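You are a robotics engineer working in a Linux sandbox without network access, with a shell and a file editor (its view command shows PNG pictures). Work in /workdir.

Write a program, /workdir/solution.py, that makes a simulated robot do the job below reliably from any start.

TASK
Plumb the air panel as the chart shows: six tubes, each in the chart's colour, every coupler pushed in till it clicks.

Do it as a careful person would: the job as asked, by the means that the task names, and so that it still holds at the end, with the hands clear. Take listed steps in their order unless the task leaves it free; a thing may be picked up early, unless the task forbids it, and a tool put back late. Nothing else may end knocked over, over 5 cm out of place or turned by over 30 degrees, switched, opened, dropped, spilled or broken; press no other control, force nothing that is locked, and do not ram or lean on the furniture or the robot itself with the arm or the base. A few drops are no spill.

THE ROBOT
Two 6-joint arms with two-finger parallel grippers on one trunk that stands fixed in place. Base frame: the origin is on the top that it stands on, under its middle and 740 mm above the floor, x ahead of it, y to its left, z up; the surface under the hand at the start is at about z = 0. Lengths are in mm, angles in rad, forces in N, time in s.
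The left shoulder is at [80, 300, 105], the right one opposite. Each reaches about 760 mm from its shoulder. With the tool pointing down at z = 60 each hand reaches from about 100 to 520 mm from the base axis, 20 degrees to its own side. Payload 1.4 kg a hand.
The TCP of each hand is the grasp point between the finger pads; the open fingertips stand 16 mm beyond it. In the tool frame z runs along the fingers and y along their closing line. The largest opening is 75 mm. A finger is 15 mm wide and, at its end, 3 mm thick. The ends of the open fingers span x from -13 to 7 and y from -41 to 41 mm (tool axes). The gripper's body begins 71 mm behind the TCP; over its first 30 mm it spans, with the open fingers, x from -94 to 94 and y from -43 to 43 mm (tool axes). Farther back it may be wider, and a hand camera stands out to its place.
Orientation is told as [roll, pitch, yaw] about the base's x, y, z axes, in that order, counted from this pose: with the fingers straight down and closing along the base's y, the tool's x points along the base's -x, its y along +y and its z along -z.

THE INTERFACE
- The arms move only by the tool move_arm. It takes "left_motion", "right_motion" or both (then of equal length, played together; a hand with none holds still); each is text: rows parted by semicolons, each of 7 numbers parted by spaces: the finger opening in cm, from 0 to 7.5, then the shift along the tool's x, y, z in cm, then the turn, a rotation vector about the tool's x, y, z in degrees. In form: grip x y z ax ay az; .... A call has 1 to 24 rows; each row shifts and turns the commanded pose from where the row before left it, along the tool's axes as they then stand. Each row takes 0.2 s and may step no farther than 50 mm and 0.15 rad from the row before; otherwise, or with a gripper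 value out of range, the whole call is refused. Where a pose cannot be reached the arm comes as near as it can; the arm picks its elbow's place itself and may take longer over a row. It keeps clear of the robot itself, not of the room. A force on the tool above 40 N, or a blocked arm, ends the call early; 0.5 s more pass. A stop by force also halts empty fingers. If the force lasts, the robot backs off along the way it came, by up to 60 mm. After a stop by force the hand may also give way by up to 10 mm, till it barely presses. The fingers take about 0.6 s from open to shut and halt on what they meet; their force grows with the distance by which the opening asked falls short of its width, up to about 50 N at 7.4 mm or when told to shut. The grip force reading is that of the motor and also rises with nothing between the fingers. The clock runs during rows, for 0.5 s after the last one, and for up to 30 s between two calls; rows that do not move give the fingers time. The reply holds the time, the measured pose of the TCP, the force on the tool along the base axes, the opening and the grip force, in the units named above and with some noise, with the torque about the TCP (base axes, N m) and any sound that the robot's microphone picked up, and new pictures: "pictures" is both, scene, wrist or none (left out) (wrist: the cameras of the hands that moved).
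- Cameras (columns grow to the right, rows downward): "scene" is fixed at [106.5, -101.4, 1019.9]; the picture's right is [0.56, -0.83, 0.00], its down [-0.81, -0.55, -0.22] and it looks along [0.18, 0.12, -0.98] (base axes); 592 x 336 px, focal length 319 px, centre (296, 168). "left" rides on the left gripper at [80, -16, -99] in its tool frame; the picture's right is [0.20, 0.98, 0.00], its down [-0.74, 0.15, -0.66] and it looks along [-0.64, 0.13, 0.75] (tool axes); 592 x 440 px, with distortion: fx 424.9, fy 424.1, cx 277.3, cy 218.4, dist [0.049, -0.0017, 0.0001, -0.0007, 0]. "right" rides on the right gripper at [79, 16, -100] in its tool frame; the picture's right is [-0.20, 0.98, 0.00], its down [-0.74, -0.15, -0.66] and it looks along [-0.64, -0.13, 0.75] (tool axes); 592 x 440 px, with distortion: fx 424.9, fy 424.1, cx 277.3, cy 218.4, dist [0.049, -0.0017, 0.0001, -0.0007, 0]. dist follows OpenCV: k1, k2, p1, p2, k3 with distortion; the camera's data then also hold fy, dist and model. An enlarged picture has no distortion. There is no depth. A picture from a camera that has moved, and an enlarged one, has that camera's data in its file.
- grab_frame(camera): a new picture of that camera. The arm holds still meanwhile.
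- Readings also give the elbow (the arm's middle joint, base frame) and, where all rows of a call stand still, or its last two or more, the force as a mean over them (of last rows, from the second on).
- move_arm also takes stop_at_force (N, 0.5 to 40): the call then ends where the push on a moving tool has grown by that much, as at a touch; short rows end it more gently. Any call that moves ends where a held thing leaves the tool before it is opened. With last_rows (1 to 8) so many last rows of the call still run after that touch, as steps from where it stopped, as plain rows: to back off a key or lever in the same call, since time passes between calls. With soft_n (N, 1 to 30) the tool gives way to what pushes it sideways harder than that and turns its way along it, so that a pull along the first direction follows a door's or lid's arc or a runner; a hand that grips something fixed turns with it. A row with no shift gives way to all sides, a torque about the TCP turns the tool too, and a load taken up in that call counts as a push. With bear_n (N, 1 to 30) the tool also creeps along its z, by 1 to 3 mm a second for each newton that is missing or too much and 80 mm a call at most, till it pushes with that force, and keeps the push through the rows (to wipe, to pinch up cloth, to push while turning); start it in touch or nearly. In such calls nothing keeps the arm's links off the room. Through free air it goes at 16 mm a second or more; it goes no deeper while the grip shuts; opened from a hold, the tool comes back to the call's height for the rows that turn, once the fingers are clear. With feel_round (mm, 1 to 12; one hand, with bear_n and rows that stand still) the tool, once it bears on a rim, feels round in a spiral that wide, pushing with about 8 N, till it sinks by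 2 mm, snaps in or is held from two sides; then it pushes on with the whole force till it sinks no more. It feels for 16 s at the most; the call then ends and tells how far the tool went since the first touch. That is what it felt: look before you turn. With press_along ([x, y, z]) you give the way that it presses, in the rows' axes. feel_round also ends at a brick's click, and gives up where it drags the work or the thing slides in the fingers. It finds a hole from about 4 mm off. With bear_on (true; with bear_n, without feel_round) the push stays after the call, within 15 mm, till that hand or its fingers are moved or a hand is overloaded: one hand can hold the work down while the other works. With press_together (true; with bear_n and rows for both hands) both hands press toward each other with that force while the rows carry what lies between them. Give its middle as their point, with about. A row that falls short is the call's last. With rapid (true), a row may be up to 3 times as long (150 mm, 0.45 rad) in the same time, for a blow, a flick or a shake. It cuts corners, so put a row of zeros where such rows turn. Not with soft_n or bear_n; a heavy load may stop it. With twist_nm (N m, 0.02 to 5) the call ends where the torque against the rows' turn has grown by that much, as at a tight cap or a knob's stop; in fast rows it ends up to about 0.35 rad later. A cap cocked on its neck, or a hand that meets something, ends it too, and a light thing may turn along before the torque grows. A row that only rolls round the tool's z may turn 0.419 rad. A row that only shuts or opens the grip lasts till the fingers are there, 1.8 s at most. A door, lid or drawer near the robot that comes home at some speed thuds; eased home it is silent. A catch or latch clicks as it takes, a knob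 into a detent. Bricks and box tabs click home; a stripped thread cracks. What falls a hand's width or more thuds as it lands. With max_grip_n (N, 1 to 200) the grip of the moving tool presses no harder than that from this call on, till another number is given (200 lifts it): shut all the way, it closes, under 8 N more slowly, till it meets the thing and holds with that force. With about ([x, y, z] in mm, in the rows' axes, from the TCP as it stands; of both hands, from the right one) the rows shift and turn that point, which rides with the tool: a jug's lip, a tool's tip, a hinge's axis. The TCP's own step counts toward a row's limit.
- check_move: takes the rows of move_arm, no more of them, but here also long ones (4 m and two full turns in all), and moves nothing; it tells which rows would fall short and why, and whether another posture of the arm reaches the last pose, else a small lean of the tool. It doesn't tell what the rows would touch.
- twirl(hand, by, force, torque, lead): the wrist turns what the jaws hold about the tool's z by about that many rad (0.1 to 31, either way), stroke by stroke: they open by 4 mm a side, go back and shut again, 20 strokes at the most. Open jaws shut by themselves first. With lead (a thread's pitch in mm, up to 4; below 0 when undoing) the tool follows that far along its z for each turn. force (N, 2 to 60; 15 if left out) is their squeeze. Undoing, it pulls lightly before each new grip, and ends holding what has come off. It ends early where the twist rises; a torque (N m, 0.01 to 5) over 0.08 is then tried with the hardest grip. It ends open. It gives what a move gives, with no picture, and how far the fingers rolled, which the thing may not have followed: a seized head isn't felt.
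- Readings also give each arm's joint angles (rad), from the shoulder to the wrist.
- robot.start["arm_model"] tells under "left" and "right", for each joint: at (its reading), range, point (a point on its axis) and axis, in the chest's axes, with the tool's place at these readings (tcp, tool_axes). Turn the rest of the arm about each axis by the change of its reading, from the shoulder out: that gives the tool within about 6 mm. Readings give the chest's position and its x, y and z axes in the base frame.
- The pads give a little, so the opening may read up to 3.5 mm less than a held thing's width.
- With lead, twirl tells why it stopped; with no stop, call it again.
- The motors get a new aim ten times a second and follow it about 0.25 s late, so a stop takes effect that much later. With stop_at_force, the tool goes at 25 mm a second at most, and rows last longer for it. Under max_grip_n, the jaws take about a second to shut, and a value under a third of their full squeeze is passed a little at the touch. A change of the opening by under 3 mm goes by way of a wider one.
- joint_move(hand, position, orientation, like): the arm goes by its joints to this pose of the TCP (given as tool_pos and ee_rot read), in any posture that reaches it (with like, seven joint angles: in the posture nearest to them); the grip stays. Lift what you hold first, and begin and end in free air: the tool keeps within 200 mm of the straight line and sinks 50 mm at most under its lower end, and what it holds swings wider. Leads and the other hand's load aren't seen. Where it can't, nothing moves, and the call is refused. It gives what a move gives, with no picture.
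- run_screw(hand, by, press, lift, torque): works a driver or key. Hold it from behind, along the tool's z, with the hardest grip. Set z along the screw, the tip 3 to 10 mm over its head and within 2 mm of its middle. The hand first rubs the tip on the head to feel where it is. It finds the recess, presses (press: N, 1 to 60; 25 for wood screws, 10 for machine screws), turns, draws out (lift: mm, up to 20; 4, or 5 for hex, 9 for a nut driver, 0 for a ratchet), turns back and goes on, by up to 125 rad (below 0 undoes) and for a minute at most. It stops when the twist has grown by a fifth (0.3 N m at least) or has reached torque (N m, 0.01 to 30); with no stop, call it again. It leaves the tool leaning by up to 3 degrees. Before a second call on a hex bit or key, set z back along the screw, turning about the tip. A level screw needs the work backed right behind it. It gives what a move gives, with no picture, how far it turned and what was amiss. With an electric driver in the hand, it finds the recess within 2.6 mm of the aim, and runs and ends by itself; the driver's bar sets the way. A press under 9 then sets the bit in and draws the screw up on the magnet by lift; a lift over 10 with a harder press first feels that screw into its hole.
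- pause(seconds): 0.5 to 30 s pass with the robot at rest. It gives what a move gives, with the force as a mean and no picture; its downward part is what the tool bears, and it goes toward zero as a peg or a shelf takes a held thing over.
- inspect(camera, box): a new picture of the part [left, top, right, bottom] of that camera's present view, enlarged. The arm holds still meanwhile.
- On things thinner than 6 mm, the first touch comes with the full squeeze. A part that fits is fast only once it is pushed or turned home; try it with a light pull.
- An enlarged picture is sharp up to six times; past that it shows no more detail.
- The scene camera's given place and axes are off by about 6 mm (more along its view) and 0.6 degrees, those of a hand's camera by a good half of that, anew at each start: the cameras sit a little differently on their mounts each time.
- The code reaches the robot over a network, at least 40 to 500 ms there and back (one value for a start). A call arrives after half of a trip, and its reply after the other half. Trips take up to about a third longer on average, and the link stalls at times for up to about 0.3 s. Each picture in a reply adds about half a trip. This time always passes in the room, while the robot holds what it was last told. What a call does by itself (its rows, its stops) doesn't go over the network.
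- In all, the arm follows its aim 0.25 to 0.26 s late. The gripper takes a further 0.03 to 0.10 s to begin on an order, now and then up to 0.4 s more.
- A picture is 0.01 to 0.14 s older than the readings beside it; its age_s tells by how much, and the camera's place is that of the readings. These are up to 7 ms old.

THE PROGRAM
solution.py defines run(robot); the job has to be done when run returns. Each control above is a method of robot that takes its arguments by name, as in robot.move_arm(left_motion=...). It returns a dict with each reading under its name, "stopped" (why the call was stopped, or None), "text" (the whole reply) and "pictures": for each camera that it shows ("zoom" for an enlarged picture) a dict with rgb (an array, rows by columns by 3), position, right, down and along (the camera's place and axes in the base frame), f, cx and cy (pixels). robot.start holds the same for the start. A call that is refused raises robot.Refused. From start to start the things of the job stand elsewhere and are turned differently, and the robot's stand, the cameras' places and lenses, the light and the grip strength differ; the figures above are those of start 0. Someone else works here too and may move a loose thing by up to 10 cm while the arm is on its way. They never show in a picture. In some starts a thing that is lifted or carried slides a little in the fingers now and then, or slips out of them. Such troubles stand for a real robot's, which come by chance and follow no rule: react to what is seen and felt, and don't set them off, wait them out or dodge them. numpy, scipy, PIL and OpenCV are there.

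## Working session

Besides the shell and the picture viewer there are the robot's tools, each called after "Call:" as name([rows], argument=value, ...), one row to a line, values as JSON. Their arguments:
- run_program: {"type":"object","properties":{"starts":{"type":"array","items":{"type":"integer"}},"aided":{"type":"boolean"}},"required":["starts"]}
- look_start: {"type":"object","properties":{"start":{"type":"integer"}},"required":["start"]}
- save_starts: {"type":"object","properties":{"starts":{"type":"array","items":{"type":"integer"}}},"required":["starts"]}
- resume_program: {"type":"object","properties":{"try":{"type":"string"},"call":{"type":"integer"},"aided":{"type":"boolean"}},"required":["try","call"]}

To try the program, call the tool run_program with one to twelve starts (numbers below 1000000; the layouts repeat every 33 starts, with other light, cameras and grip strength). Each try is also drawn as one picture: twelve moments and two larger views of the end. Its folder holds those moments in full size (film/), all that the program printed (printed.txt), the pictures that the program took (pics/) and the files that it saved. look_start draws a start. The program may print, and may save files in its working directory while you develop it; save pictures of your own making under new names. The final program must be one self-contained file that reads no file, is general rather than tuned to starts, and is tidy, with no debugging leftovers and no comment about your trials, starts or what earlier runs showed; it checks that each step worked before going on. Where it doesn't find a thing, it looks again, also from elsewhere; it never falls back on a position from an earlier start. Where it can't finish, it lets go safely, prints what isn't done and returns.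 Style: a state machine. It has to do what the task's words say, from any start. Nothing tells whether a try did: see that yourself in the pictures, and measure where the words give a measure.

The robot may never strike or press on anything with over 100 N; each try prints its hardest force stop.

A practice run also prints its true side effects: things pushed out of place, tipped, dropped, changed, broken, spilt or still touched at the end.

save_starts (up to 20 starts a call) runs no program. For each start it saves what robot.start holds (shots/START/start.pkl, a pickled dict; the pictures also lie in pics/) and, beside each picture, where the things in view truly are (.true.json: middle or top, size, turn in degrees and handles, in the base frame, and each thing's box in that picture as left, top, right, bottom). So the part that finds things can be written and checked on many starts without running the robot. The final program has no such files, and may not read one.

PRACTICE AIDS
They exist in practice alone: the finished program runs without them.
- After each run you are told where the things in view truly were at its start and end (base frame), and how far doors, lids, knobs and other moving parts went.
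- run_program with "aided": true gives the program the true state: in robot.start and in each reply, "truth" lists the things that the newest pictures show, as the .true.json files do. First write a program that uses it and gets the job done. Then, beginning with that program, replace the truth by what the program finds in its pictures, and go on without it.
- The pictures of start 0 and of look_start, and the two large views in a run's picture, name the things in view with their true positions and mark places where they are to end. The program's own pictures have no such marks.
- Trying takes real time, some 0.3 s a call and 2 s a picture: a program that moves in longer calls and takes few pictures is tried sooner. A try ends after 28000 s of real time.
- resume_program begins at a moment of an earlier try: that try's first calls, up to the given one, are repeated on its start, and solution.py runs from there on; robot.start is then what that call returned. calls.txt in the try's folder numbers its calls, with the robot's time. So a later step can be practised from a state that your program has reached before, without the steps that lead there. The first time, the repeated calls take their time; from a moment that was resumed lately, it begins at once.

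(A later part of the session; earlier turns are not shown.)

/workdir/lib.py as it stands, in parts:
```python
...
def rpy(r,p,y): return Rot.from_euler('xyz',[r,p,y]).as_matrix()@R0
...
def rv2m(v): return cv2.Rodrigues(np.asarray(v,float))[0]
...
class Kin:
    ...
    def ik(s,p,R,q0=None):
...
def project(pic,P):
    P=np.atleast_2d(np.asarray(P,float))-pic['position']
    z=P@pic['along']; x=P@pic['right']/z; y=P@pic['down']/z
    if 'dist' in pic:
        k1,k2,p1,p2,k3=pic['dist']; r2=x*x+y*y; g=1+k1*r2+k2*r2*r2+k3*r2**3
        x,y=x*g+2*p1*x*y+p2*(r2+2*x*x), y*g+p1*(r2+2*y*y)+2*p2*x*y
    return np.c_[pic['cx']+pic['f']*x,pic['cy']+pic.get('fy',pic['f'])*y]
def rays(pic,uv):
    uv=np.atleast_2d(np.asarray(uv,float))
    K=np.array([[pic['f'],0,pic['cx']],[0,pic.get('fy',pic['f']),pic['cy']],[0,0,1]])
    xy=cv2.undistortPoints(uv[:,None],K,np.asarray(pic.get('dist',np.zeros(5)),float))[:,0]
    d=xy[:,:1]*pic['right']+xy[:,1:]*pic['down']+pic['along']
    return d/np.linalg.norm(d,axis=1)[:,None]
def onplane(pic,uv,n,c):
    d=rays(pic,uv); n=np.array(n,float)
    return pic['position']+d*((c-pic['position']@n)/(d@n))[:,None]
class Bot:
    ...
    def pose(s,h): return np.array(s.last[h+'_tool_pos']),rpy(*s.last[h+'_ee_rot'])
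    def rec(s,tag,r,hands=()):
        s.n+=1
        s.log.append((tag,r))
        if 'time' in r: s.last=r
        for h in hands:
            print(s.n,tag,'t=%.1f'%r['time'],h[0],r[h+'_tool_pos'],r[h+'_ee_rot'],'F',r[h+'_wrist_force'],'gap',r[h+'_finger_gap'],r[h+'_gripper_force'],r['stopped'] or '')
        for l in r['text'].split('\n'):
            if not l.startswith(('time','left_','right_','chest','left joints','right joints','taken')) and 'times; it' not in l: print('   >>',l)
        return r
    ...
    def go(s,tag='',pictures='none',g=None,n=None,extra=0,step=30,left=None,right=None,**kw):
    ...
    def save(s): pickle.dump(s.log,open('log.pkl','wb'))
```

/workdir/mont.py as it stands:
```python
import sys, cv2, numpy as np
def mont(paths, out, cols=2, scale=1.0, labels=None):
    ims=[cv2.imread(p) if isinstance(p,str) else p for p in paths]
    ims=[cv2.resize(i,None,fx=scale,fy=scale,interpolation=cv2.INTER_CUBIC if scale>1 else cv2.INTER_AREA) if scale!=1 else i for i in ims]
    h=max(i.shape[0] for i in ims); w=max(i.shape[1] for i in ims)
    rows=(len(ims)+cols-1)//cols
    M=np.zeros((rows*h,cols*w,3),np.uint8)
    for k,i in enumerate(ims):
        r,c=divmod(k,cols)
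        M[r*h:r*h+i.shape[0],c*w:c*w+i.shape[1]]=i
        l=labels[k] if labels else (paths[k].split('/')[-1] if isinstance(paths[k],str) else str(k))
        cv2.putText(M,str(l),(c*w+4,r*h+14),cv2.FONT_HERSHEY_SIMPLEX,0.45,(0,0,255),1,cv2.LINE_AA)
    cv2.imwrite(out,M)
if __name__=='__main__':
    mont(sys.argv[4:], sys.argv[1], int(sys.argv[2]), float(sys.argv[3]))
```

View /workdir/v/a.png

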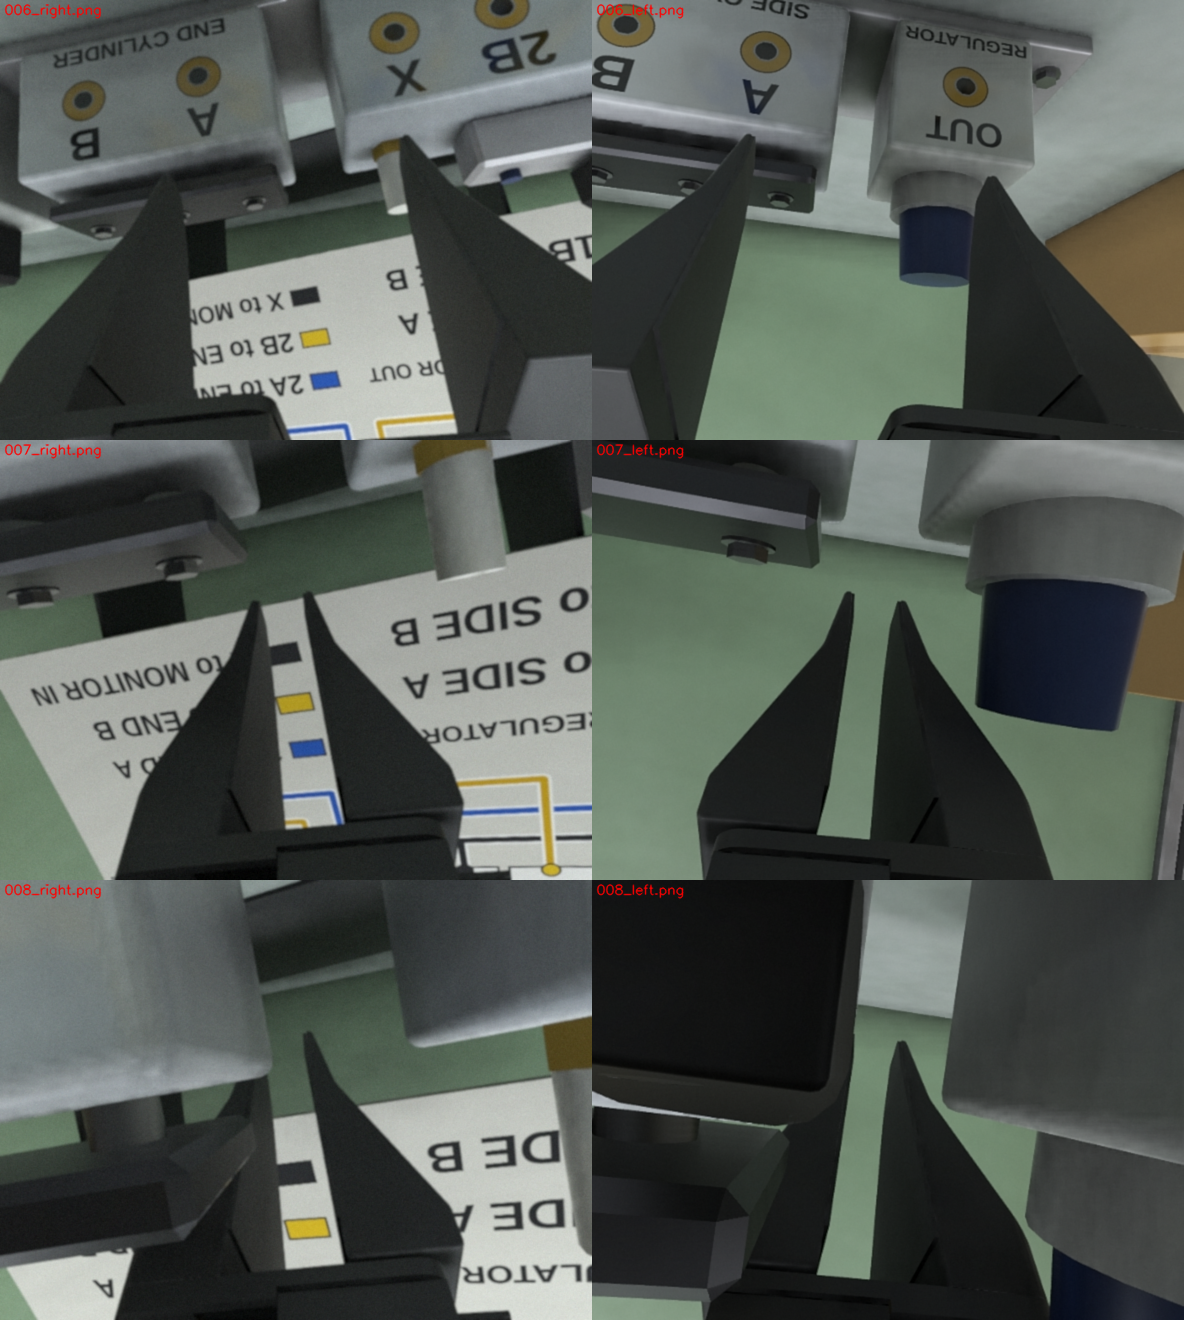

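View /workdir/v/b.png

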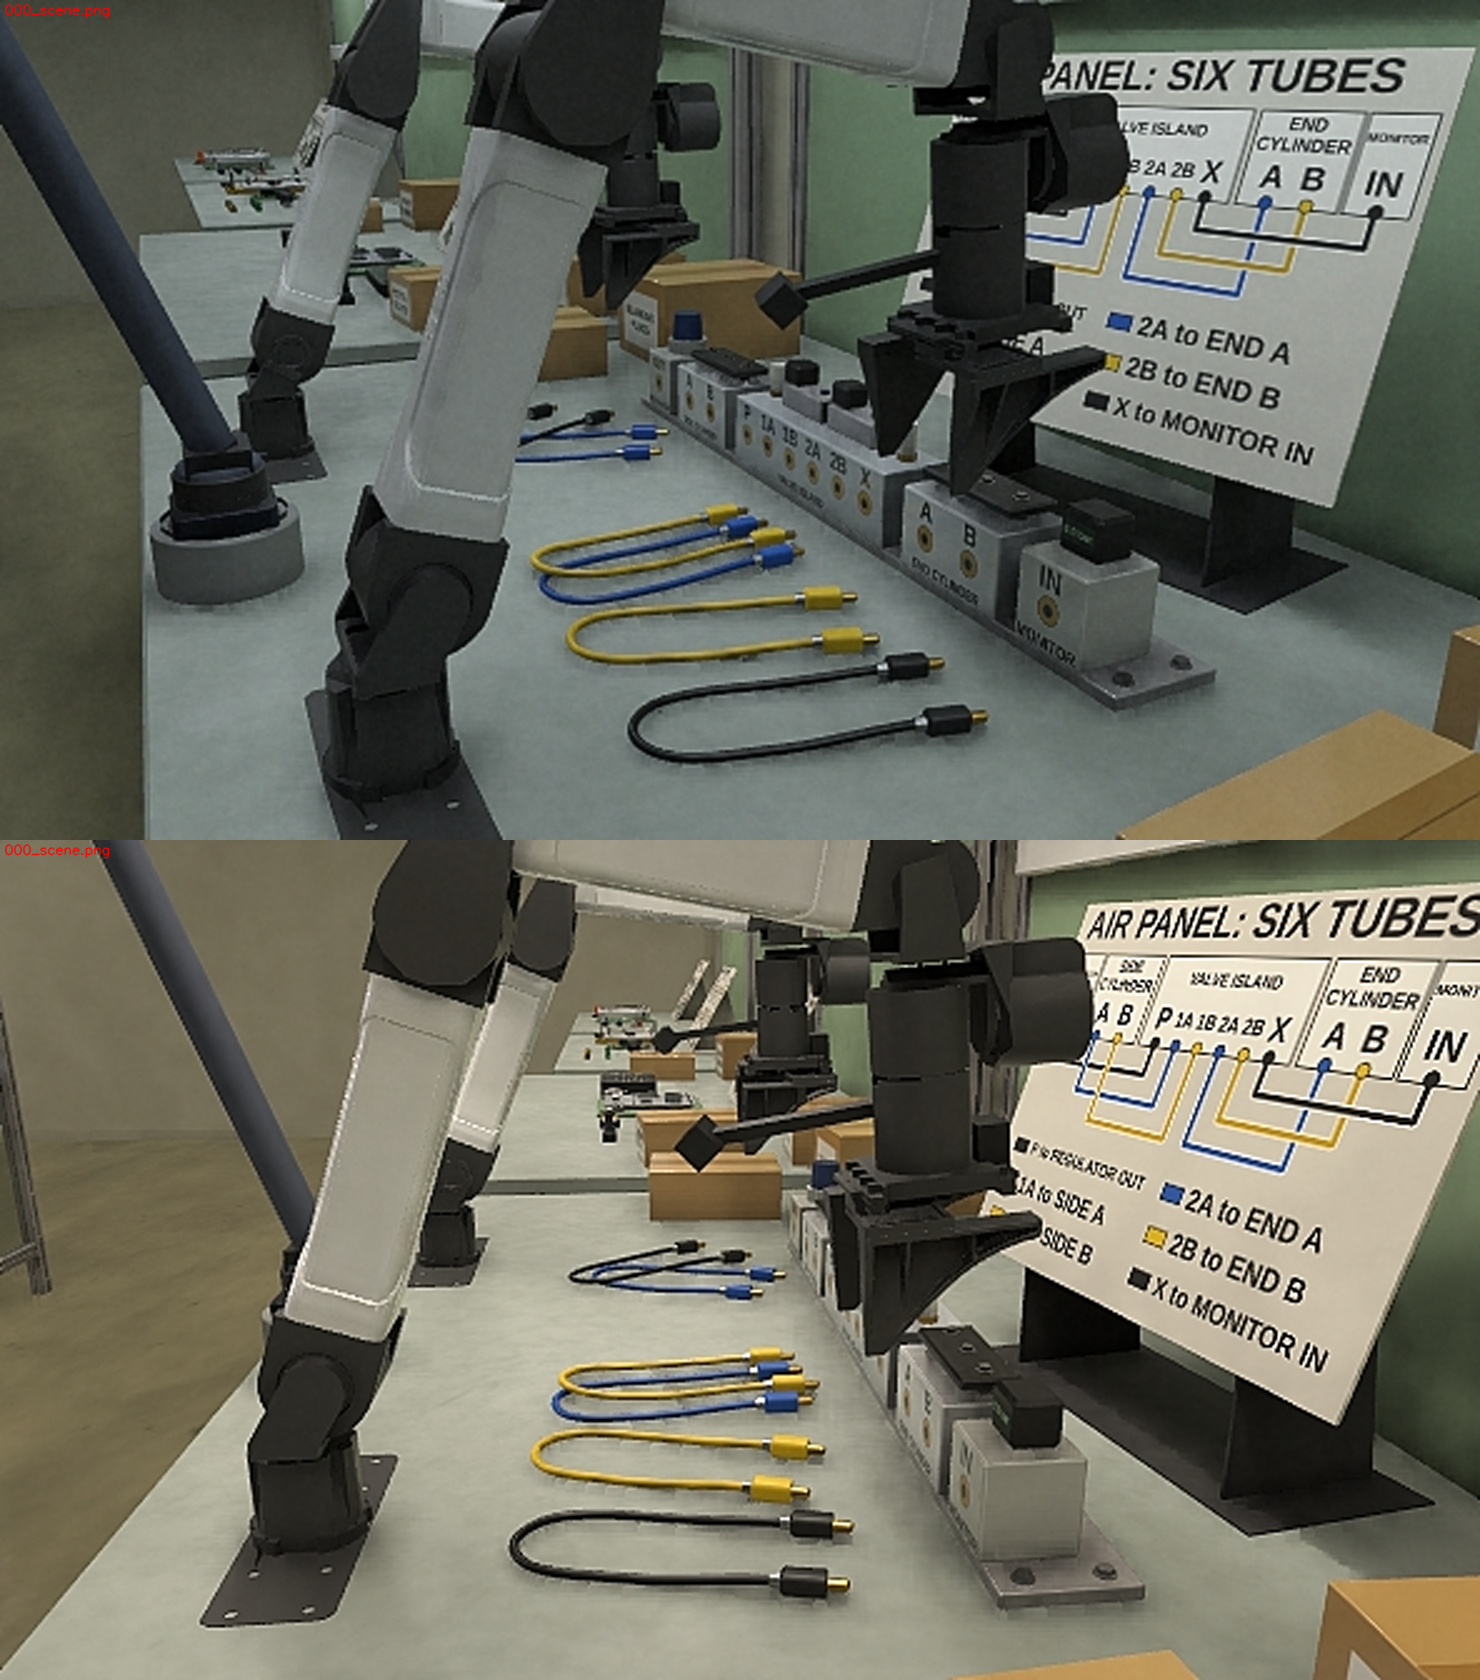

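```bash
cd /workdir; ls runs/005_start40/pics/*.png | xargs -n1 basename | tr '\n' ' '; python3 - <<'EOF'
from mont import mont
import pickle
L=pickle.load(open('runs/005_start40/log.pkl','rb'))
P=lambda n,c: L[n][1]['pictures'][c]['rgb'][...,::-1].copy()
mont([P(n,'zoom') for n in [2,8,10,3,4,5]],'v/a.png',3,1.0)
mont([P(n,c) for n in [11,13,12,14] for c in ('right','left')],'v/b.png',4,.8)
EOF
```

```text
000_left.png 000_right.png 000_scene.png 001_left.png 001_right.png 002_zoom.png 003_zoom.png 004_zoom.png 005_zoom.png 006_zoom.png 008_zoom.png 011_zoom.png 012_left.png 012_right.png 013_left.png 013_right.png 014_left.png 014_right.png 016_left.png 016_right.png 017_left.png 017_right.png 018_left.png 018_right.png 020_left.png 020_right.png 021_left.png 021_right.png 
```

View /workdir/v/a.png

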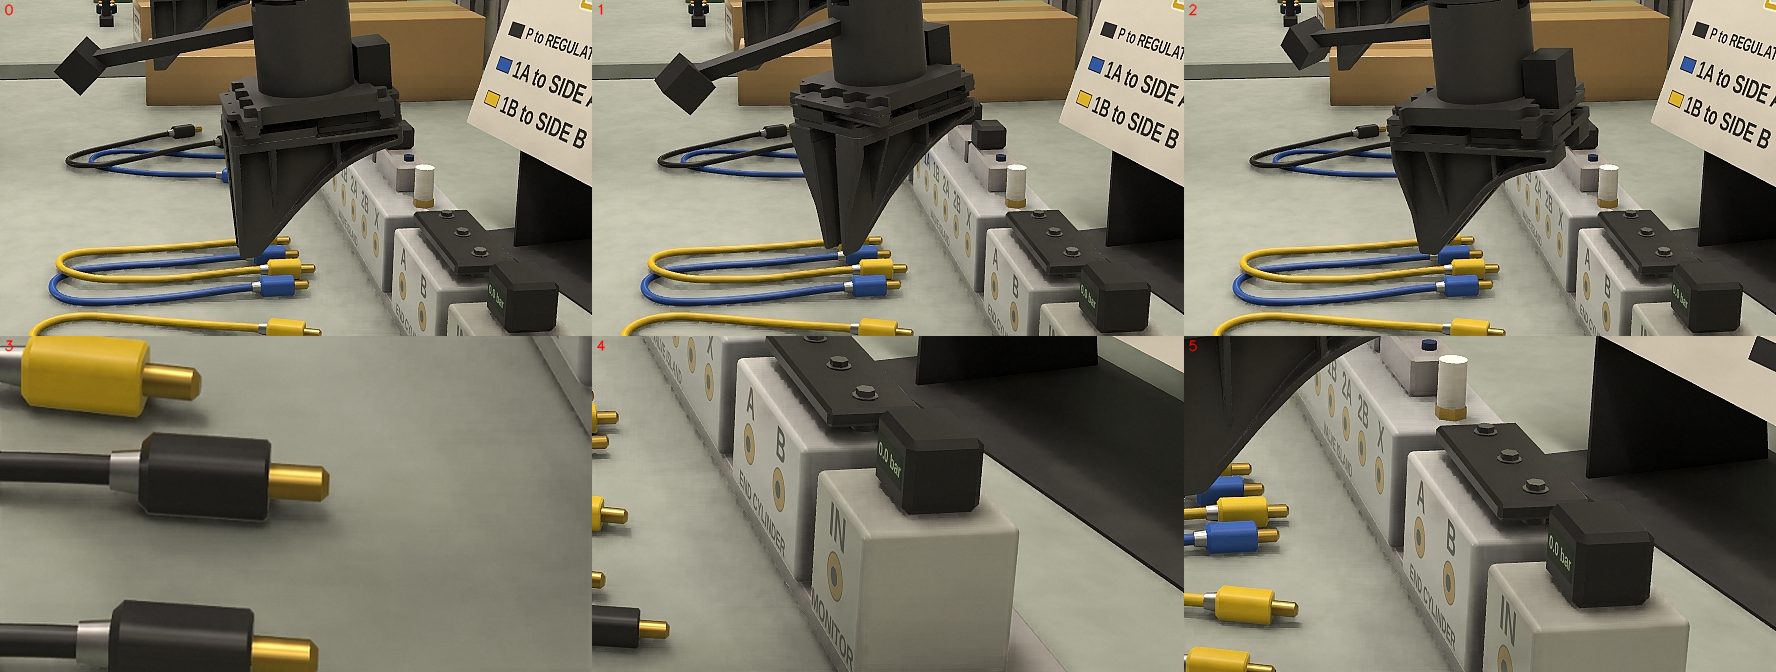

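View /workdir/v/b.png

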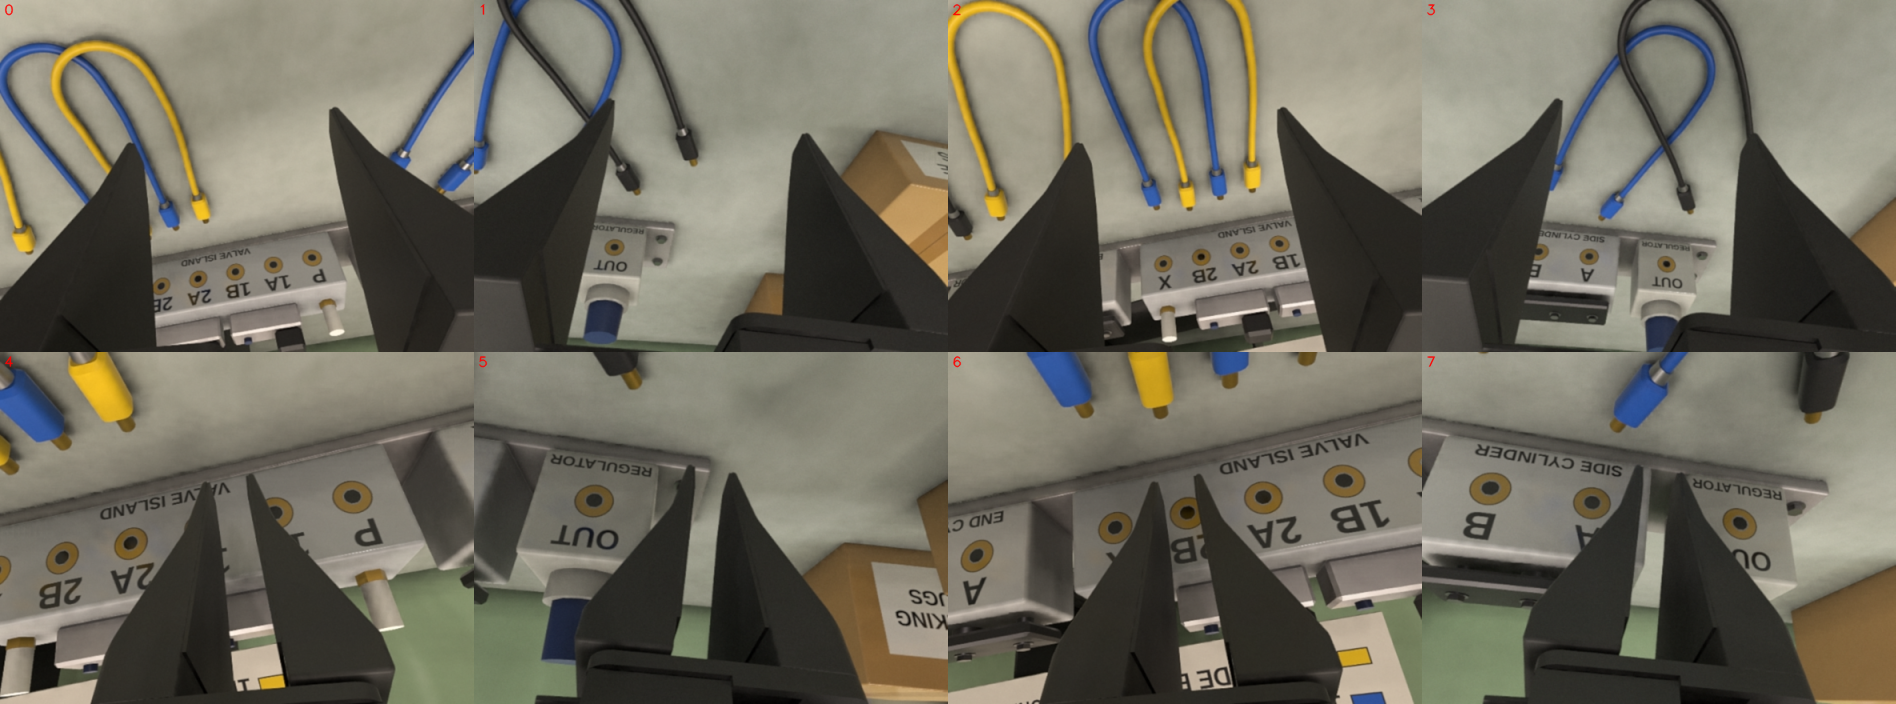

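```bash
cd /workdir; python3 - <<'EOF'
import pickle,numpy as np,cv2
from lib import *
np.set_printoptions(precision=1,suppress=True,linewidth=200)
L=pickle.load(open('runs/005_start40/log.pkl','rb'))
print([ (t['name'],t.get('box'),t.get('boxes')) for t in L[13][1]['truth']][:8], L[13][1]['truth'][1])
z=L[2][1]['pictures']['zoom']
pts=[(238,255),(256,256),(262,243),(275,222),(295,195),(320,172),(350,157),(385,147),(412,140),(228,140),(232,200)]
print(onplane(z,pts,[0,1,0],-310)-np.array(L[1][1]['right_tool_pos']))
print(onplane(z,[(78,66),(55,72),(80,94),(103,64),(85,38)],[0,1,0],-290)-np.array(L[1][1]['right_tool_pos']))
z=L[3][1]['pictures']['zoom']
print(onplane(z,[(110,134),(140,135),(270,143),(329,148)],[0,0,1],7))
# rectified top-view ports from scene pictures
for s in (1,13,24,31,28,18):
    st=pickle.load(open(f'shots/{s}/start.pkl','rb')); p=st['pictures']['scene']
    Y,X=np.meshgrid(np.arange(380,-380,-.5),np.arange(560,440,-.5))
    uv=project(p,np.c_[X.ravel(),Y.ravel(),np.full(X.size,33)]).astype(np.float32).reshape(*X.shape,2)
    im=cv2.remap(p['rgb'],uv[...,0]-.5,uv[...,1]-.5,cv2.INTER_CUBIC)[...,::-1]
    M=im if s==1 else np.vstack([M,im])
cv2.imwrite('v/a.png',M[:960])
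EOF
ls runs/005_start40/pics/*true* | head -3
```

```text
[('black air tube', None, None), ('black coupler', None, None), ('black coupler', None, None), ('blue air tube', None, None), ('blue coupler', None, None), ('blue coupler', None, None), ('yellow air tube', None, None), ('yellow coupler', None, None)] {'name': 'black coupler', 'centre': [331.0, 306.0, 7.0], 'size': [14.0, 14.0, 44.0], 'yaw': -66.0, 'tilt': 90, 'foot_top_z': [0.0, 14.0]}
[[ -5.5  -9.7 -10. ]
 [  5.4  -9.7 -11.1]
 [  9.   -9.7  -2.9]
 [ 16.7  -9.7  10.1]
 [ 28.6  -9.7  26.6]
 [ 43.5  -9.7  40.4]
 [ 61.3  -9.7  49.1]
 [ 82.4  -9.7  54.6]
 [ 98.6  -9.7  58.4]
 [-11.4  -9.7  61.8]
 [ -9.1  -9.7  24.9]]
[[ -97.    10.3  103.6]
 [-110.4   10.3  100.4]
 [ -96.5   10.3   86.9]
 [ -82.5   10.3  104.5]
 [ -92.4   10.3  120. ]]
[[ 345.2 -327.3    7. ]
 [ 351.2 -328.4    7. ]
 [ 376.9 -334.6    7. ]
 [ 388.3 -338.     7. ]]ls: cannot access 'runs/005_start40/pics/*true*': No such file or directory
```

```bash
cd /workdir; cat > vis0.py <<'EOF'
from lib import *
from scipy.optimize import least_squares
from scipy.ndimage import map_coordinates
PY=np.array([310,230,180,100,60,20,-20,-60,-100,-180,-230,-310.])
def warm(rgb):
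    f=cv2.GaussianBlur(rgb.astype(np.float32),(0,0),0.7)
    w=(f[...,0]-f[...,2])/(f.sum(2)/3+10)
    return w-np.median(w)
def rings(pic):
    w=warm(pic['rgb']); m=(w>0.42).astype(np.uint8)
    cs,h=cv2.findContours(m,cv2.RETR_CCOMP,cv2.CHAIN_APPROX_NONE); out=[]
    for i,c in enumerate(cs):
        if h[0][i][3]>=0 or h[0][i][2]<0 or len(c)<25: continue
        (x,y),(a,b),t=cv2.fitEllipse(c)
        if abs(cv2.contourArea(c)/(np.pi*a*b/4)-1)>0.04: continue
        q=c[:,0]-np.array([x,y]); tt=np.radians(t)
        u=q@[np.cos(tt),np.sin(tt)]/(a/2); v=q@[-np.sin(tt),np.cos(tt)]/(b/2)
        if np.std(np.hypot(u,v))*max(a,b)/2>0.6: continue
        out.append((x+.5,y+.5,a+1,b+1,t))
    return out
EOF
python3 - <<'EOF'
from vis0 import *
np.set_printoptions(precision=1,suppress=True,linewidth=200)
L=pickle.load(open('runs/005_start40/log.pkl','rb'))
for n in [0,1,11,12,13,14,15,16,17,18]:
  for h in ('left','right'):
    p=L[n][1]['pictures'][h]; r=rings(p)
    if not r: continue
    r=np.array(r); P=onplane(p,r[:,:2],[0,0,1],33); o=np.argsort(-P[:,1])
    d=np.linalg.norm(P-p['position'],axis=1)
    print(n,h,' '.join('(%.0f,%.0f d%.1f)'%(P[i,0],P[i,1],r[i,3]*((P[i]-p['position'])@p['along'])/p['f']) for i in o))
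p=L[14][1]['pictures']['right']['rgb'][90:240,170:530,::-1]
cv2.imwrite('v/a.png',cv2.resize(p,None,fx=4,fy=4,interpolation=cv2.INTER_NEAREST))
EOF
```

```text
0 right (438,-289 d18.5)
1 left (438,131 d18.6)
1 right (433,-160 d23.0) (434,-240 d18.8)
11 left (431,261 d17.6)
11 right (445,17 d17.8) (449,-23 d17.2) (454,-64 d17.9) (458,-106 d18.1) (463,-149 d19.8)
12 left (440,255 d18.4)
12 right (446,27 d19.0) (459,-98 d20.3) (463,-145 d21.6)
13 left (429,265 d17.2) (431,186 d16.6)
13 right (429,-61 d17.7) (433,-99 d17.3) (437,-138 d17.2) (441,-178 d17.3)
14 left (434,256 d18.1) (439,178 d17.5) (442,128 d19.6)
14 right (438,-52 d19.4) (441,-89 d18.5) (447,-170 d18.6) (454,-259 d21.2)
15 left (433,189 d16.8) (434,139 d16.9) (436,60 d17.7)
15 right (418,-174 d17.3) (423,-250 d17.0) (425,-299 d17.3)
16 left (437,178 d18.5) (442,49 d18.6) (444,9 d21.0)
16 right (433,-128 d20.6) (435,-166 d19.4) (440,-295 d19.1)
17 left (439,61 d17.4) (440,21 d17.1) (440,-19 d17.7) (441,-59 d17.5)
17 right (414,-286 d16.7) (414,-362 d16.3)
18 left (439,132 d20.2) (446,-30 d18.7) (447,-70 d20.6)
18 right (435,-236 d20.6) (435,-285 d18.3) (434,-363 d17.9)
```

View /workdir/v/a.png

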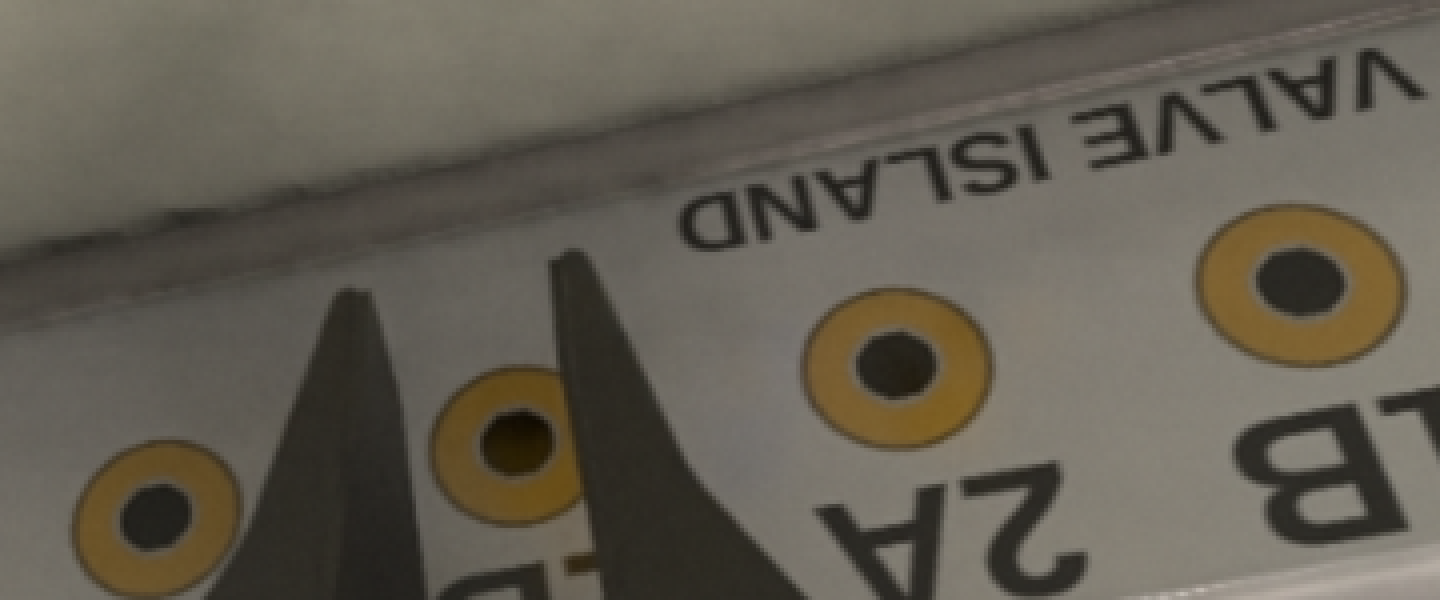

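```bash
cd /workdir; cat >> vis0.py <<'EOF'
def moved(pic,d):
    q=dict(pic); R=rv2m(d[3:6])
    for k in ('right','down','along'): q[k]=R@pic[k]
    q['position']=pic['position']+d[:3]; return q
def ring_edges(pic,r,n=48):
    x,y,a,b,t=r; t=np.radians(t); w=pic['_w']
    th=np.linspace(0,2*np.pi,n,endpoint=False)
    e=np.outer(np.cos(th)*a/2,[np.cos(t),np.sin(t)])+np.outer(np.sin(th)*b/2,[-np.sin(t),np.cos(t)])
    nn=e/np.linalg.norm(e,axis=1)[:,None]; s=np.linspace(-3.5,3.5,29)
    P=np.array([x,y])+e[:,None]+nn[:,None]*s[None,:,None]
    v=map_coordinates(w,[P[...,1]-.5,P[...,0]-.5],order=1)
    hi=v[:,:3].mean(1);lo=v[:,-3:].mean(1)
    f=np.clip((v-lo[:,None])/(hi-lo)[:,None],0,1)
    off=s[0]+np.trapezoid(f,s,axis=1)
    return np.array([x,y])+e+nn*off[:,None]
EOF
python3 - <<'EOF'
from vis0 import *
np.set_printoptions(precision=1,suppress=True,linewidth=200)
for run,N in (('005_start40',[1,11,12,13,14,15,16,17,18]),('004_start7',[0,6])):
 L=pickle.load(open(f'runs/{run}/log.pkl','rb'))
 for h in ('left','right'):
  for n in N:
    p=L[n][1]['pictures'][h]; r=rings(p)
    if len(r)<2: continue
    f=cv2.GaussianBlur(p['rgb'].astype(np.float32),(0,0),0.6); p['_w']=f[...,0]-f[...,2]
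    P=onplane(p,np.array(r)[:,:2],[0,0,1],33); Y=PY-48
    ids=[np.argmin(abs(Y-y)) for y in P[:,1]]
    E=[ring_edges(p,x) for x in r]
    def res(d):
        q=moved(p,d); out=[]
        for i,e in zip(ids,E):
            W=onplane(q,e,[1,0,0],440); out.append(np.hypot(W[:,1]-Y[i],W[:,2]-33)-d[6])
        return np.concatenate(out)
    s=least_squares(res,np.r_[np.zeros(6),9],loss='soft_l1',f_scale=.1,x_scale=[1,1,1,.01,.01,.01,1])
    d=s.x; tcp=np.array(L[n][1][h+'_tool_pos']); t2=rv2m(d[3:6])@(tcp-p['position'])+p['position']+d[:3]
    print(n,h,tcp,ids,'dcam',d[:3],'dtcp',t2-tcp,'rot',np.degrees(d[3:6]),'r %.2f rms %.3f'%(d[6],np.std(s.fun)))
EOF
```

```text
13 left [220.6 200.3 138.2] [np.int64(0), np.int64(1)] dcam [-14.   12.1 -24.2] dtcp [ -4.6   7.4 -16.5] rot [-0.4 -5.3 -2.7] r 9.12 rms 0.073
14 left [398.9 199.7  61.8] [np.int64(0), np.int64(1), np.int64(2)] dcam [-3.4  8.8 -3.6] dtcp [-0.7  5.4  0.2] rot [ 0.7 -1.9 -2.1] r 8.99 rms 0.035
15 left [219.9 102.6 138.4] [np.int64(1), np.int64(2), np.int64(3)] dcam [-18.4  10.2 -30.9] dtcp [ -7.7   4.6 -21.9] rot [-0.8 -6.1 -2.8] r 9.12 rms 0.153
16 left [399.1  97.7  59.5] [np.int64(1), np.int64(3), np.int64(4)] dcam [-4.4  7.1 -4.1] dtcp [-1.9  3.8 -0.5] rot [ 0.4 -1.8 -1.9] r 9.00 rms 0.047
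17 left [220.6   1.7 137.9] [np.int64(3), np.int64(4), np.int64(5), np.int64(6)] dcam [-20.8  10.1 -33. ] dtcp [-10.    4.  -23.9] rot [-1.1 -6.2 -2.9] r 9.09 rms 0.212
18 left [398.5   0.1  59.4] [np.int64(2), np.int64(5), np.int64(6)] dcam [-5.9  6.2 -6.3] dtcp [-3.2  2.6 -2.5] rot [ 0.2 -1.9 -2. ] r 9.00 rms 0.064
1 right [ 329.2 -300.3  109.3] [np.int64(9), np.int64(8)] dcam [-15.7  10.  -23.7] dtcp [ -3.8  10.9 -13.1] rot [ 0.5 -7.2  0. ] r 8.97 rms 0.078
11 right [221.2 -30.2 138.5] [np.int64(8), np.int64(7), np.int64(6), np.int64(5), np.int64(4)] dcam [-28.2 -22.4 -33.3] dtcp [-18.1 -14.2 -25.3] rot [ 4.5 -6.   0.5] r 9.14 rms 0.116
12 right [399.1 -32.5  60.1] [np.int64(8), np.int64(7), np.int64(4)] dcam [-12.7 -23.  -11.9] dtcp [ -8.4 -17.6  -5.7] rot [ 3.7 -3.7  0.6] r 9.02 rms 0.052
13 right [ 224.1 -128.8  138.2] [np.int64(8), np.int64(8), np.int64(7), np.int64(6)] dcam [295.3 -18.4 785.5] dtcp [267.7 112.  866.6] rot [  3.9 -49.8  81.4] r 989.86 rms 0.263
14 right [ 397.3 -131.    61.7] [np.int64(10), np.int64(8), np.int64(7), np.int64(6)] dcam [ 144.4   27.4 1489.3] dtcp [ 112.9  -58.5 1565.1] rot [  4.1 -44.3 -48.5] r 1586.06 rms 0.994
15 right [ 220.6 -228.6  139.9] [np.int64(10), np.int64(9), np.int64(8)] dcam [-21.1   9.8 -34.7] dtcp [ -7.5  15.6 -22.9] rot [ 2.8 -8.3  0.8] r 9.12 rms 0.099
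16 right [ 397.1 -227.7   58.4] [np.int64(10), np.int64(8), np.int64(8)] dcam [ 78.1  89.3 -90.6] dtcp [ 57.3  11.6 -31.7] rot [-16.9 -23.  -36.4] r 12.90 rms 2.826
17 right [ 222.  -331.9  142.5] [np.int64(11), np.int64(10)] dcam [-22.7  -0.3 -41.8] dtcp [ -6.3   1.9 -26.4] rot [  0.4 -10.1   1.1] r 9.13 rms 0.071
18 right [ 397.2 -330.4   60.4] [np.int64(11), np.int64(10), np.int64(9)] dcam [ -7.3   4.4 -13.3] dtcp [-0.7  5.8 -1.9] rot [ 0.2 -5.9  0.6] r 9.01 rms 0.027
6 left [423.2 215.5 100.2] [np.int64(0), np.int64(1), np.int64(2)] dcam [-6.8 11.8 -6.8] dtcp [-4.7  9.3 -2.4] rot [ 1.  -2.  -1.7] r 9.05 rms 0.038
6 right [ 423.7 -215.6   98.2] [np.int64(10), np.int64(9), np.int64(8)] dcam [-15.1   9.8  -5.2] dtcp [-10.7  14.4   4.7] rot [ 1.7 -5.   1.6] r 8.92 rms 0.082
```

```bash
cd /workdir; cat >> vis0.py <<'EOF'
import itertools
def assoc(p,r,Y,x0=440,z0=33):
    r=np.array(r); d=rays(p,r[:,:2]); 
    P=onplane(p,r[:,:2],[1,0,0],x0); best=None
    for sh in np.arange(-30,31,2):
      for sc in (0.9,0.95,1,1.05,1.1):
        y=(P[:,1]-P[:,1].mean())*sc+P[:,1].mean()+sh
        ids=np.abs(y[:,None]-Y).argmin(1); c=np.abs(y-Y[ids]).sum()+0.1*abs(sh)+20*abs(sc-1)
        if best is None or c<best[0]: best=(c,ids)
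    return best[1]
def ring_res(q,e,c,rad=9.):
    W=onplane(q,e,[1,0,0],c[0])-c; W*=rad/np.linalg.norm(W,axis=1)[:,None]
    a=project(q,c+W); t=project(q,c+W+np.cross([1,0,0],W)*.01)-a
    n=np.c_[t[:,1],-t[:,0]]; n/=np.linalg.norm(n,axis=1)[:,None]; n*=np.sign(((a-project(q,c))*n).sum(1))[:,None]
    return ((e-a)*n).sum(1)
EOF
python3 - <<'EOF'
from vis0 import *
np.set_printoptions(precision=1,suppress=True,linewidth=200)
for run,N in (('005_start40',[1,11,13,15,17,12,14,16,18]),):
 L=pickle.load(open(f'runs/{run}/log.pkl','rb'))
 for h in ('left','right'):
  for n in N:
    p=L[n][1]['pictures'][h]; r=rings(p)
    if len(r)<2: continue
    f=cv2.GaussianBlur(p['rgb'].astype(np.float32),(0,0),0.6); p['_w']=f[...,0]-f[...,2]
    Y=PY-48; ids=assoc(p,r,Y)
    E=[ring_edges(p,x) for x in r]
    def res(d):
        q=moved(p,d)
        return np.concatenate([ring_res(q,e,np.array([440,Y[i],33]))-d[6] for i,e in zip(ids,E)])
    s=least_squares(res,np.zeros(7),loss='soft_l1',f_scale=.2,x_scale=[1,1,1,.01,.01,.01,1])
    d=s.x; tcp=np.array(L[n][1][h+'_tool_pos']); t2=rv2m(d[3:6])@(tcp-p['position'])+p['position']+d[:3]
    print(n,h,tcp,ids,'dcam',d[:3],'dtcp',t2-tcp,'rot',np.degrees(d[3:6]),'b %.2f rms %.3f'%(d[6],np.std(s.fun)))
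EOF
```

```text
13 left [220.6 200.3 138.2] [0 1] dcam [-13.2  11.4 -22.7] dtcp [ -4.2   7.  -15.4] rot [-0.4 -5.  -2.6] b 0.15 rms 0.082
15 left [219.9 102.6 138.4] [1 2 3] dcam [-17.2  10.2 -28.6] dtcp [ -7.1   4.6 -20.2] rot [-0.8 -5.7 -2.8] b 0.17 rms 0.166
17 left [220.6   1.7 137.9] [3 4 5 6] dcam [-20.3  11.  -32. ] dtcp [ -9.8   4.6 -23.2] rot [-1.1 -6.  -3. ] b 0.11 rms 0.258
14 left [398.9 199.7  61.8] [0 1 2] dcam [-3.4  8.7 -3.6] dtcp [-0.6  5.4  0.2] rot [ 0.7 -1.9 -2.1] b -0.03 rms 0.080
16 left [399.1  97.7  59.5] [1 3 4] dcam [-4.5  7.1 -4.1] dtcp [-1.9  3.8 -0.5] rot [ 0.4 -1.8 -1.9] b 0.00 rms 0.109
18 left [398.5   0.1  59.4] [2 5 6] dcam [-6.2  6.3 -6.7] dtcp [-3.3  2.7 -2.6] rot [ 0.2 -2.1 -2. ] b -0.01 rms 0.148
1 right [ 329.2 -300.3  109.3] [9 8] dcam [-15.8  10.3 -23.5] dtcp [ -4.   11.  -12.9] rot [ 0.5 -7.2 -0. ] b -0.04 rms 0.139
11 right [221.2 -30.2 138.5] [8 7 6 5 4] dcam [-27.3 -22.2 -31.5] dtcp [-17.7 -14.1 -24. ] rot [ 4.5 -5.7  0.5] b 0.17 rms 0.123
13 right [ 224.1 -128.8  138.2] [8 7 6 5] dcam [-25.6  16.  -36.1] dtcp [-13.3  22.9 -25.5] rot [ 4.  -7.5  0.3] b 0.11 rms 0.122
15 right [ 220.6 -228.6  139.9] [10  9  8] dcam [-20.   10.1 -32.6] dtcp [ -7.   15.8 -21.5] rot [ 2.8 -7.9  0.8] b 0.15 rms 0.110
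17 right [ 222.  -331.9  142.5] [11 10] dcam [-21.6   0.1 -39.8] dtcp [ -5.8   2.2 -25. ] rot [ 0.3 -9.7  1. ] b 0.16 rms 0.080
12 right [399.1 -32.5  60.1] [8 7 4] dcam [-12.7 -23.  -11.8] dtcp [ -8.4 -17.6  -5.7] rot [ 3.7 -3.7  0.6] b 0.05 rms 0.113
14 right [ 397.3 -131.    61.7] [9 8 6 5] dcam [-10.7  14.2 -13.3] dtcp [-5.1 18.9 -4.4] rot [ 3.1 -4.9  0.7] b -0.02 rms 0.108
16 right [ 397.1 -227.7   58.4] [10  8  7] dcam [ -6.8  10.8 -10.9] dtcp [-1.5 14.4 -2.1] rot [ 1.8 -4.8  0.8] b 0.14 rms 0.105
18 right [ 397.2 -330.4   60.4] [11 10  9] dcam [ -7.2   4.5 -13.2] dtcp [-0.7  5.8 -1.9] rot [ 0.2 -5.9  0.6] b 0.03 rms 0.065
```

```bash
cd /workdir; cat > solution.py <<'EOF'
import sys; sys.path.insert(0,'/workdir')
from lib import *
def run(robot):
    b=Bot(robot); rng=np.random.default_rng(1)
    try:
        b.go('a',left=([340,280,130],rpy(0,-.3,0)),right=([340,-280,130],rpy(0,-.3,0)),g=75,extra=2,pictures='wrist')
        for g in (40,14,0):
            b.go('g',left=b.pose('left'),right=b.pose('right'),g=g,extra=4,pictures='wrist')
        yc=0
        for i in range(36):
            W={}
            yc=150*np.sin(i*0.5)
            for h,sg in (('left',1),('right',-1)):
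                while 1:
                    p=np.array([rng.uniform(240,400),yc+sg*rng.uniform(170,220),rng.uniform(55,150)]); pit=rng.uniform(-.62,-.25); 
                    R=rpy(rng.uniform(-.15,.15),pit,rng.uniform(-.4,.4))
                    if b.kin[h].ik(p,R)[1]>0.15: break
                W[h]=(p,R)
            b.go('c',pictures='wrist',g=14,**W)
    finally: b.save()
EOF
sed -i 's/^        for h in hands:$/        for h in (hands if s.verbose else ()):/; s/^        s.n=0$/        s.n=0; s.verbose=True/' lib.py; sed -i 's/b=Bot(robot); rng/b=Bot(robot); b.verbose=False; rng/' solution.py
```

```text
(no output)
```

Call:
run_program(starts=[2,13,28], aided=true)

```text
start 2: the program ran to its end; ended at 67 s after 40 calls; force stops 0; side effects: none; picture: runs/006_start2/film.png
truly, at the start (base frame, mm): black air tube middle [255.0, 311.0, 4.0]; black coupler middle [347.0, 370.0, 7.0], turned -74.0 degrees; black coupler middle [364.0, 309.0, 7.0], turned -74.0 degrees; blue air tube middle [271.0, 186.0, 4.0]; blue coupler middle [368.0, 237.0, 7.0], turned -79.0 degrees; blue coupler middle [380.0, 174.0, 7.0], turned -79.0 degrees; yellow air tube middle [273.0, 47.0, 4.0]; yellow coupler middle [381.0, 61.0, 7.0], turned -100.0 degrees; yellow coupler middle [371.0, -2.0, 7.0], turned -100.0 degrees; blue air tube middle [247.0, -77.0, 4.0]; blue coupler middle [354.0, -60.0, 7.0], turned -98.0 degrees; blue coupler middle [345.0, -124.0, 7.0], turned -98.0 degrees; yellow air tube middle [214.0, -217.0, 4.0]; yellow coupler middle [310.0, -166.0, 7.0], turned -79.0 degrees; yellow coupler middle [322.0, -229.0, 7.0], turned -79.0 degrees; black air tube middle [286.0, -393.0, 4.0]
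truly, at the end (base frame, mm): black air tube middle [255.0, 311.0, 4.0]; black coupler middle [347.0, 370.0, 7.0], turned -74.0 degrees; black coupler middle [364.0, 309.0, 7.0], turned -74.0 degrees; blue air tube middle [271.0, 186.0, 4.0]; blue coupler middle [368.0, 237.0, 7.0], turned -79.0 degrees; blue coupler middle [380.0, 174.0, 7.0], turned -79.0 degrees; yellow air tube middle [273.0, 47.0, 4.0]; yellow coupler middle [381.0, 61.0, 7.0], turned -100.0 degrees; yellow coupler middle [371.0, -2.0, 7.0], turned -100.0 degrees; blue air tube middle [247.0, -77.0, 4.0]; blue coupler middle [354.0, -60.0, 7.0], turned -98.0 degrees; blue coupler middle [345.0, -124.0, 7.0], turned -98.0 degrees; yellow air tube middle [214.0, -217.0, 4.0]; yellow coupler middle [310.0, -166.0, 7.0], turned -79.0 degrees; yellow coupler middle [322.0, -229.0, 7.0], turned -79.0 degrees; black air tube middle [286.0, -393.0, 4.0]
   >> left hand out of reach, approached as far as the arm can: row 6 (row 6: the arm would meet the robot's body; short by 10.0 mm and 0.017 rad)
   >> right hand out of reach, approached as far as the arm can: row 4 (row 4: the arm would meet the robot's body; short by 4.0 mm and 0.0 rad)

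start 13: the program ran to its end; ended at 74 s after 40 calls; force stops 0; side effects: none; picture: runs/006_start13/film.png
truly, at the start (base frame, mm): black air tube middle [288.0, 256.0, 6.0]; black coupler middle [371.0, 326.0, 7.0], turned -68.0 degrees; black coupler middle [397.0, 268.0, 7.0], turned -66.0 degrees; blue air tube middle [263.0, 230.0, 5.0]; blue coupler middle [371.0, 215.0, 8.0], turned -114.0 degrees; blue coupler middle [344.0, 158.0, 7.0], turned -113.0 degrees; yellow air tube middle [275.0, 35.0, 4.0]; yellow coupler middle [366.0, 95.0, 7.0], turned -74.0 degrees; yellow coupler middle [384.0, 33.0, 7.0], turned -74.0 degrees; blue air tube middle [254.0, -107.0, 4.0]; blue coupler middle [355.0, -66.0, 7.0], turned -85.0 degrees; blue coupler middle [360.0, -130.0, 7.0], turned -85.0 degrees; yellow air tube middle [283.0, -229.0, 4.0]; yellow coupler middle [379.0, -176.0, 7.0], turned -78.0 degrees; yellow coupler middle [392.0, -239.0, 7.0], turned -78.0 degrees; black air tube middle [282.0, -380.0, 4.0]
truly, at the end (base frame, mm): black air tube middle [288.0, 256.0, 6.0]; black coupler middle [371.0, 326.0, 7.0], turned -68.0 degrees; black coupler middle [397.0, 268.0, 7.0], turned -66.0 degrees; blue air tube middle [263.0, 230.0, 5.0]; blue coupler middle [371.0, 215.0, 8.0], turned -114.0 degrees; blue coupler middle [344.0, 158.0, 7.0], turned -113.0 degrees; yellow air tube middle [275.0, 35.0, 4.0]; yellow coupler middle [366.0, 95.0, 7.0], turned -74.0 degrees; yellow coupler middle [384.0, 33.0, 7.0], turned -74.0 degrees; blue air tube middle [254.0, -107.0, 4.0]; blue coupler middle [355.0, -66.0, 7.0], turned -85.0 degrees; blue coupler middle [360.0, -130.0, 7.0], turned -85.0 degrees; yellow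 air tube middle [283.0, -229.0, 4.0]; yellow coupler middle [379.0, -176.0, 7.0], turned -78.0 degrees; yellow coupler middle [392.0, -239.0, 7.0], turned -78.0 degrees; black air tube middle [282.0, -380.0, 4.0]
   >> left hand out of reach, approached as far as the arm can: row 5 (row 5: the arm would meet the robot's body; short by 4.0 mm and 0.0 rad)

start 28: the program ran to its end; ended at 70 s after 40 calls; force stops 0; side effects: none; picture: runs/006_start28/film.png
truly, at the start (base frame, mm): black air tube middle [198.0, 291.0, 4.0]; black coupler middle [305.0, 314.0, 7.0], turned -95.0 degrees; black coupler middle [300.0, 250.0, 7.0], turned -95.0 degrees; blue air tube middle [283.0, 209.0, 4.0]; blue coupler middle [396.0, 199.0, 7.0], turned -121.0 degrees; blue coupler middle [363.0, 144.0, 7.0], turned -121.0 degrees; yellow air tube middle [280.0, 64.0, 4.0]; yellow coupler middle [389.0, 61.0, 7.0], turned -109.0 degrees; yellow coupler middle [369.0, 0.0, 7.0], turned -109.0 degrees; blue air tube middle [278.0, -104.0, 4.0]; blue coupler middle [378.0, -64.0, 7.0], turned -83.0 degrees; blue coupler middle [385.0, -127.0, 7.0], turned -83.0 degrees; yellow air tube middle [183.0, -216.0, 7.0]; yellow coupler middle [273.0, -150.0, 7.0], turned -71.0 degrees; yellow coupler middle [288.0, -210.0, 7.0], turned -69.0 degrees; black air tube middle [230.0, -290.0, 6.0]
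truly, at the end (base frame, mm): black air tube middle [198.0, 291.0, 4.0]; black coupler middle [305.0, 314.0, 7.0], turned -95.0 degrees; blue air tube middle [283.0, 209.0, 4.0]; blue coupler middle [396.0, 199.0, 7.0], turned -121.0 degrees; blue coupler middle [363.0, 144.0, 7.0], turned -121.0 degrees; yellow air tube middle [280.0, 64.0, 4.0]; yellow coupler middle [389.0, 61.0, 7.0], turned -109.0 degrees; yellow coupler middle [369.0, 0.0, 7.0], turned -109.0 degrees; blue air tube middle [278.0, -104.0, 4.0]; blue coupler middle [378.0, -64.0, 7.0], turned -83.0 degrees; blue coupler middle [385.0, -127.0, 7.0], turned -83.0 degrees; yellow air tube middle [183.0, -216.0, 7.0]; yellow coupler middle [273.0, -150.0, 7.0], turned -71.0 degrees; yellow coupler middle [288.0, -210.0, 7.0], turned -69.0 degrees; black air tube middle [230.0, -290.0, 6.0]; black coupler middle [336.0, -291.0, 7.0], turned -108.0 degrees
   >> left hand out of reach, approached as far as the arm can: row 5 (row 5: the arm would meet the robot's body; short by 5.0 mm and 0.0 rad)
   >> right hand out of reach, approached as far as the arm can: row 4 (row 4: the arm would meet the robot's body; short by 6.0 mm and 0.0 rad)
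```

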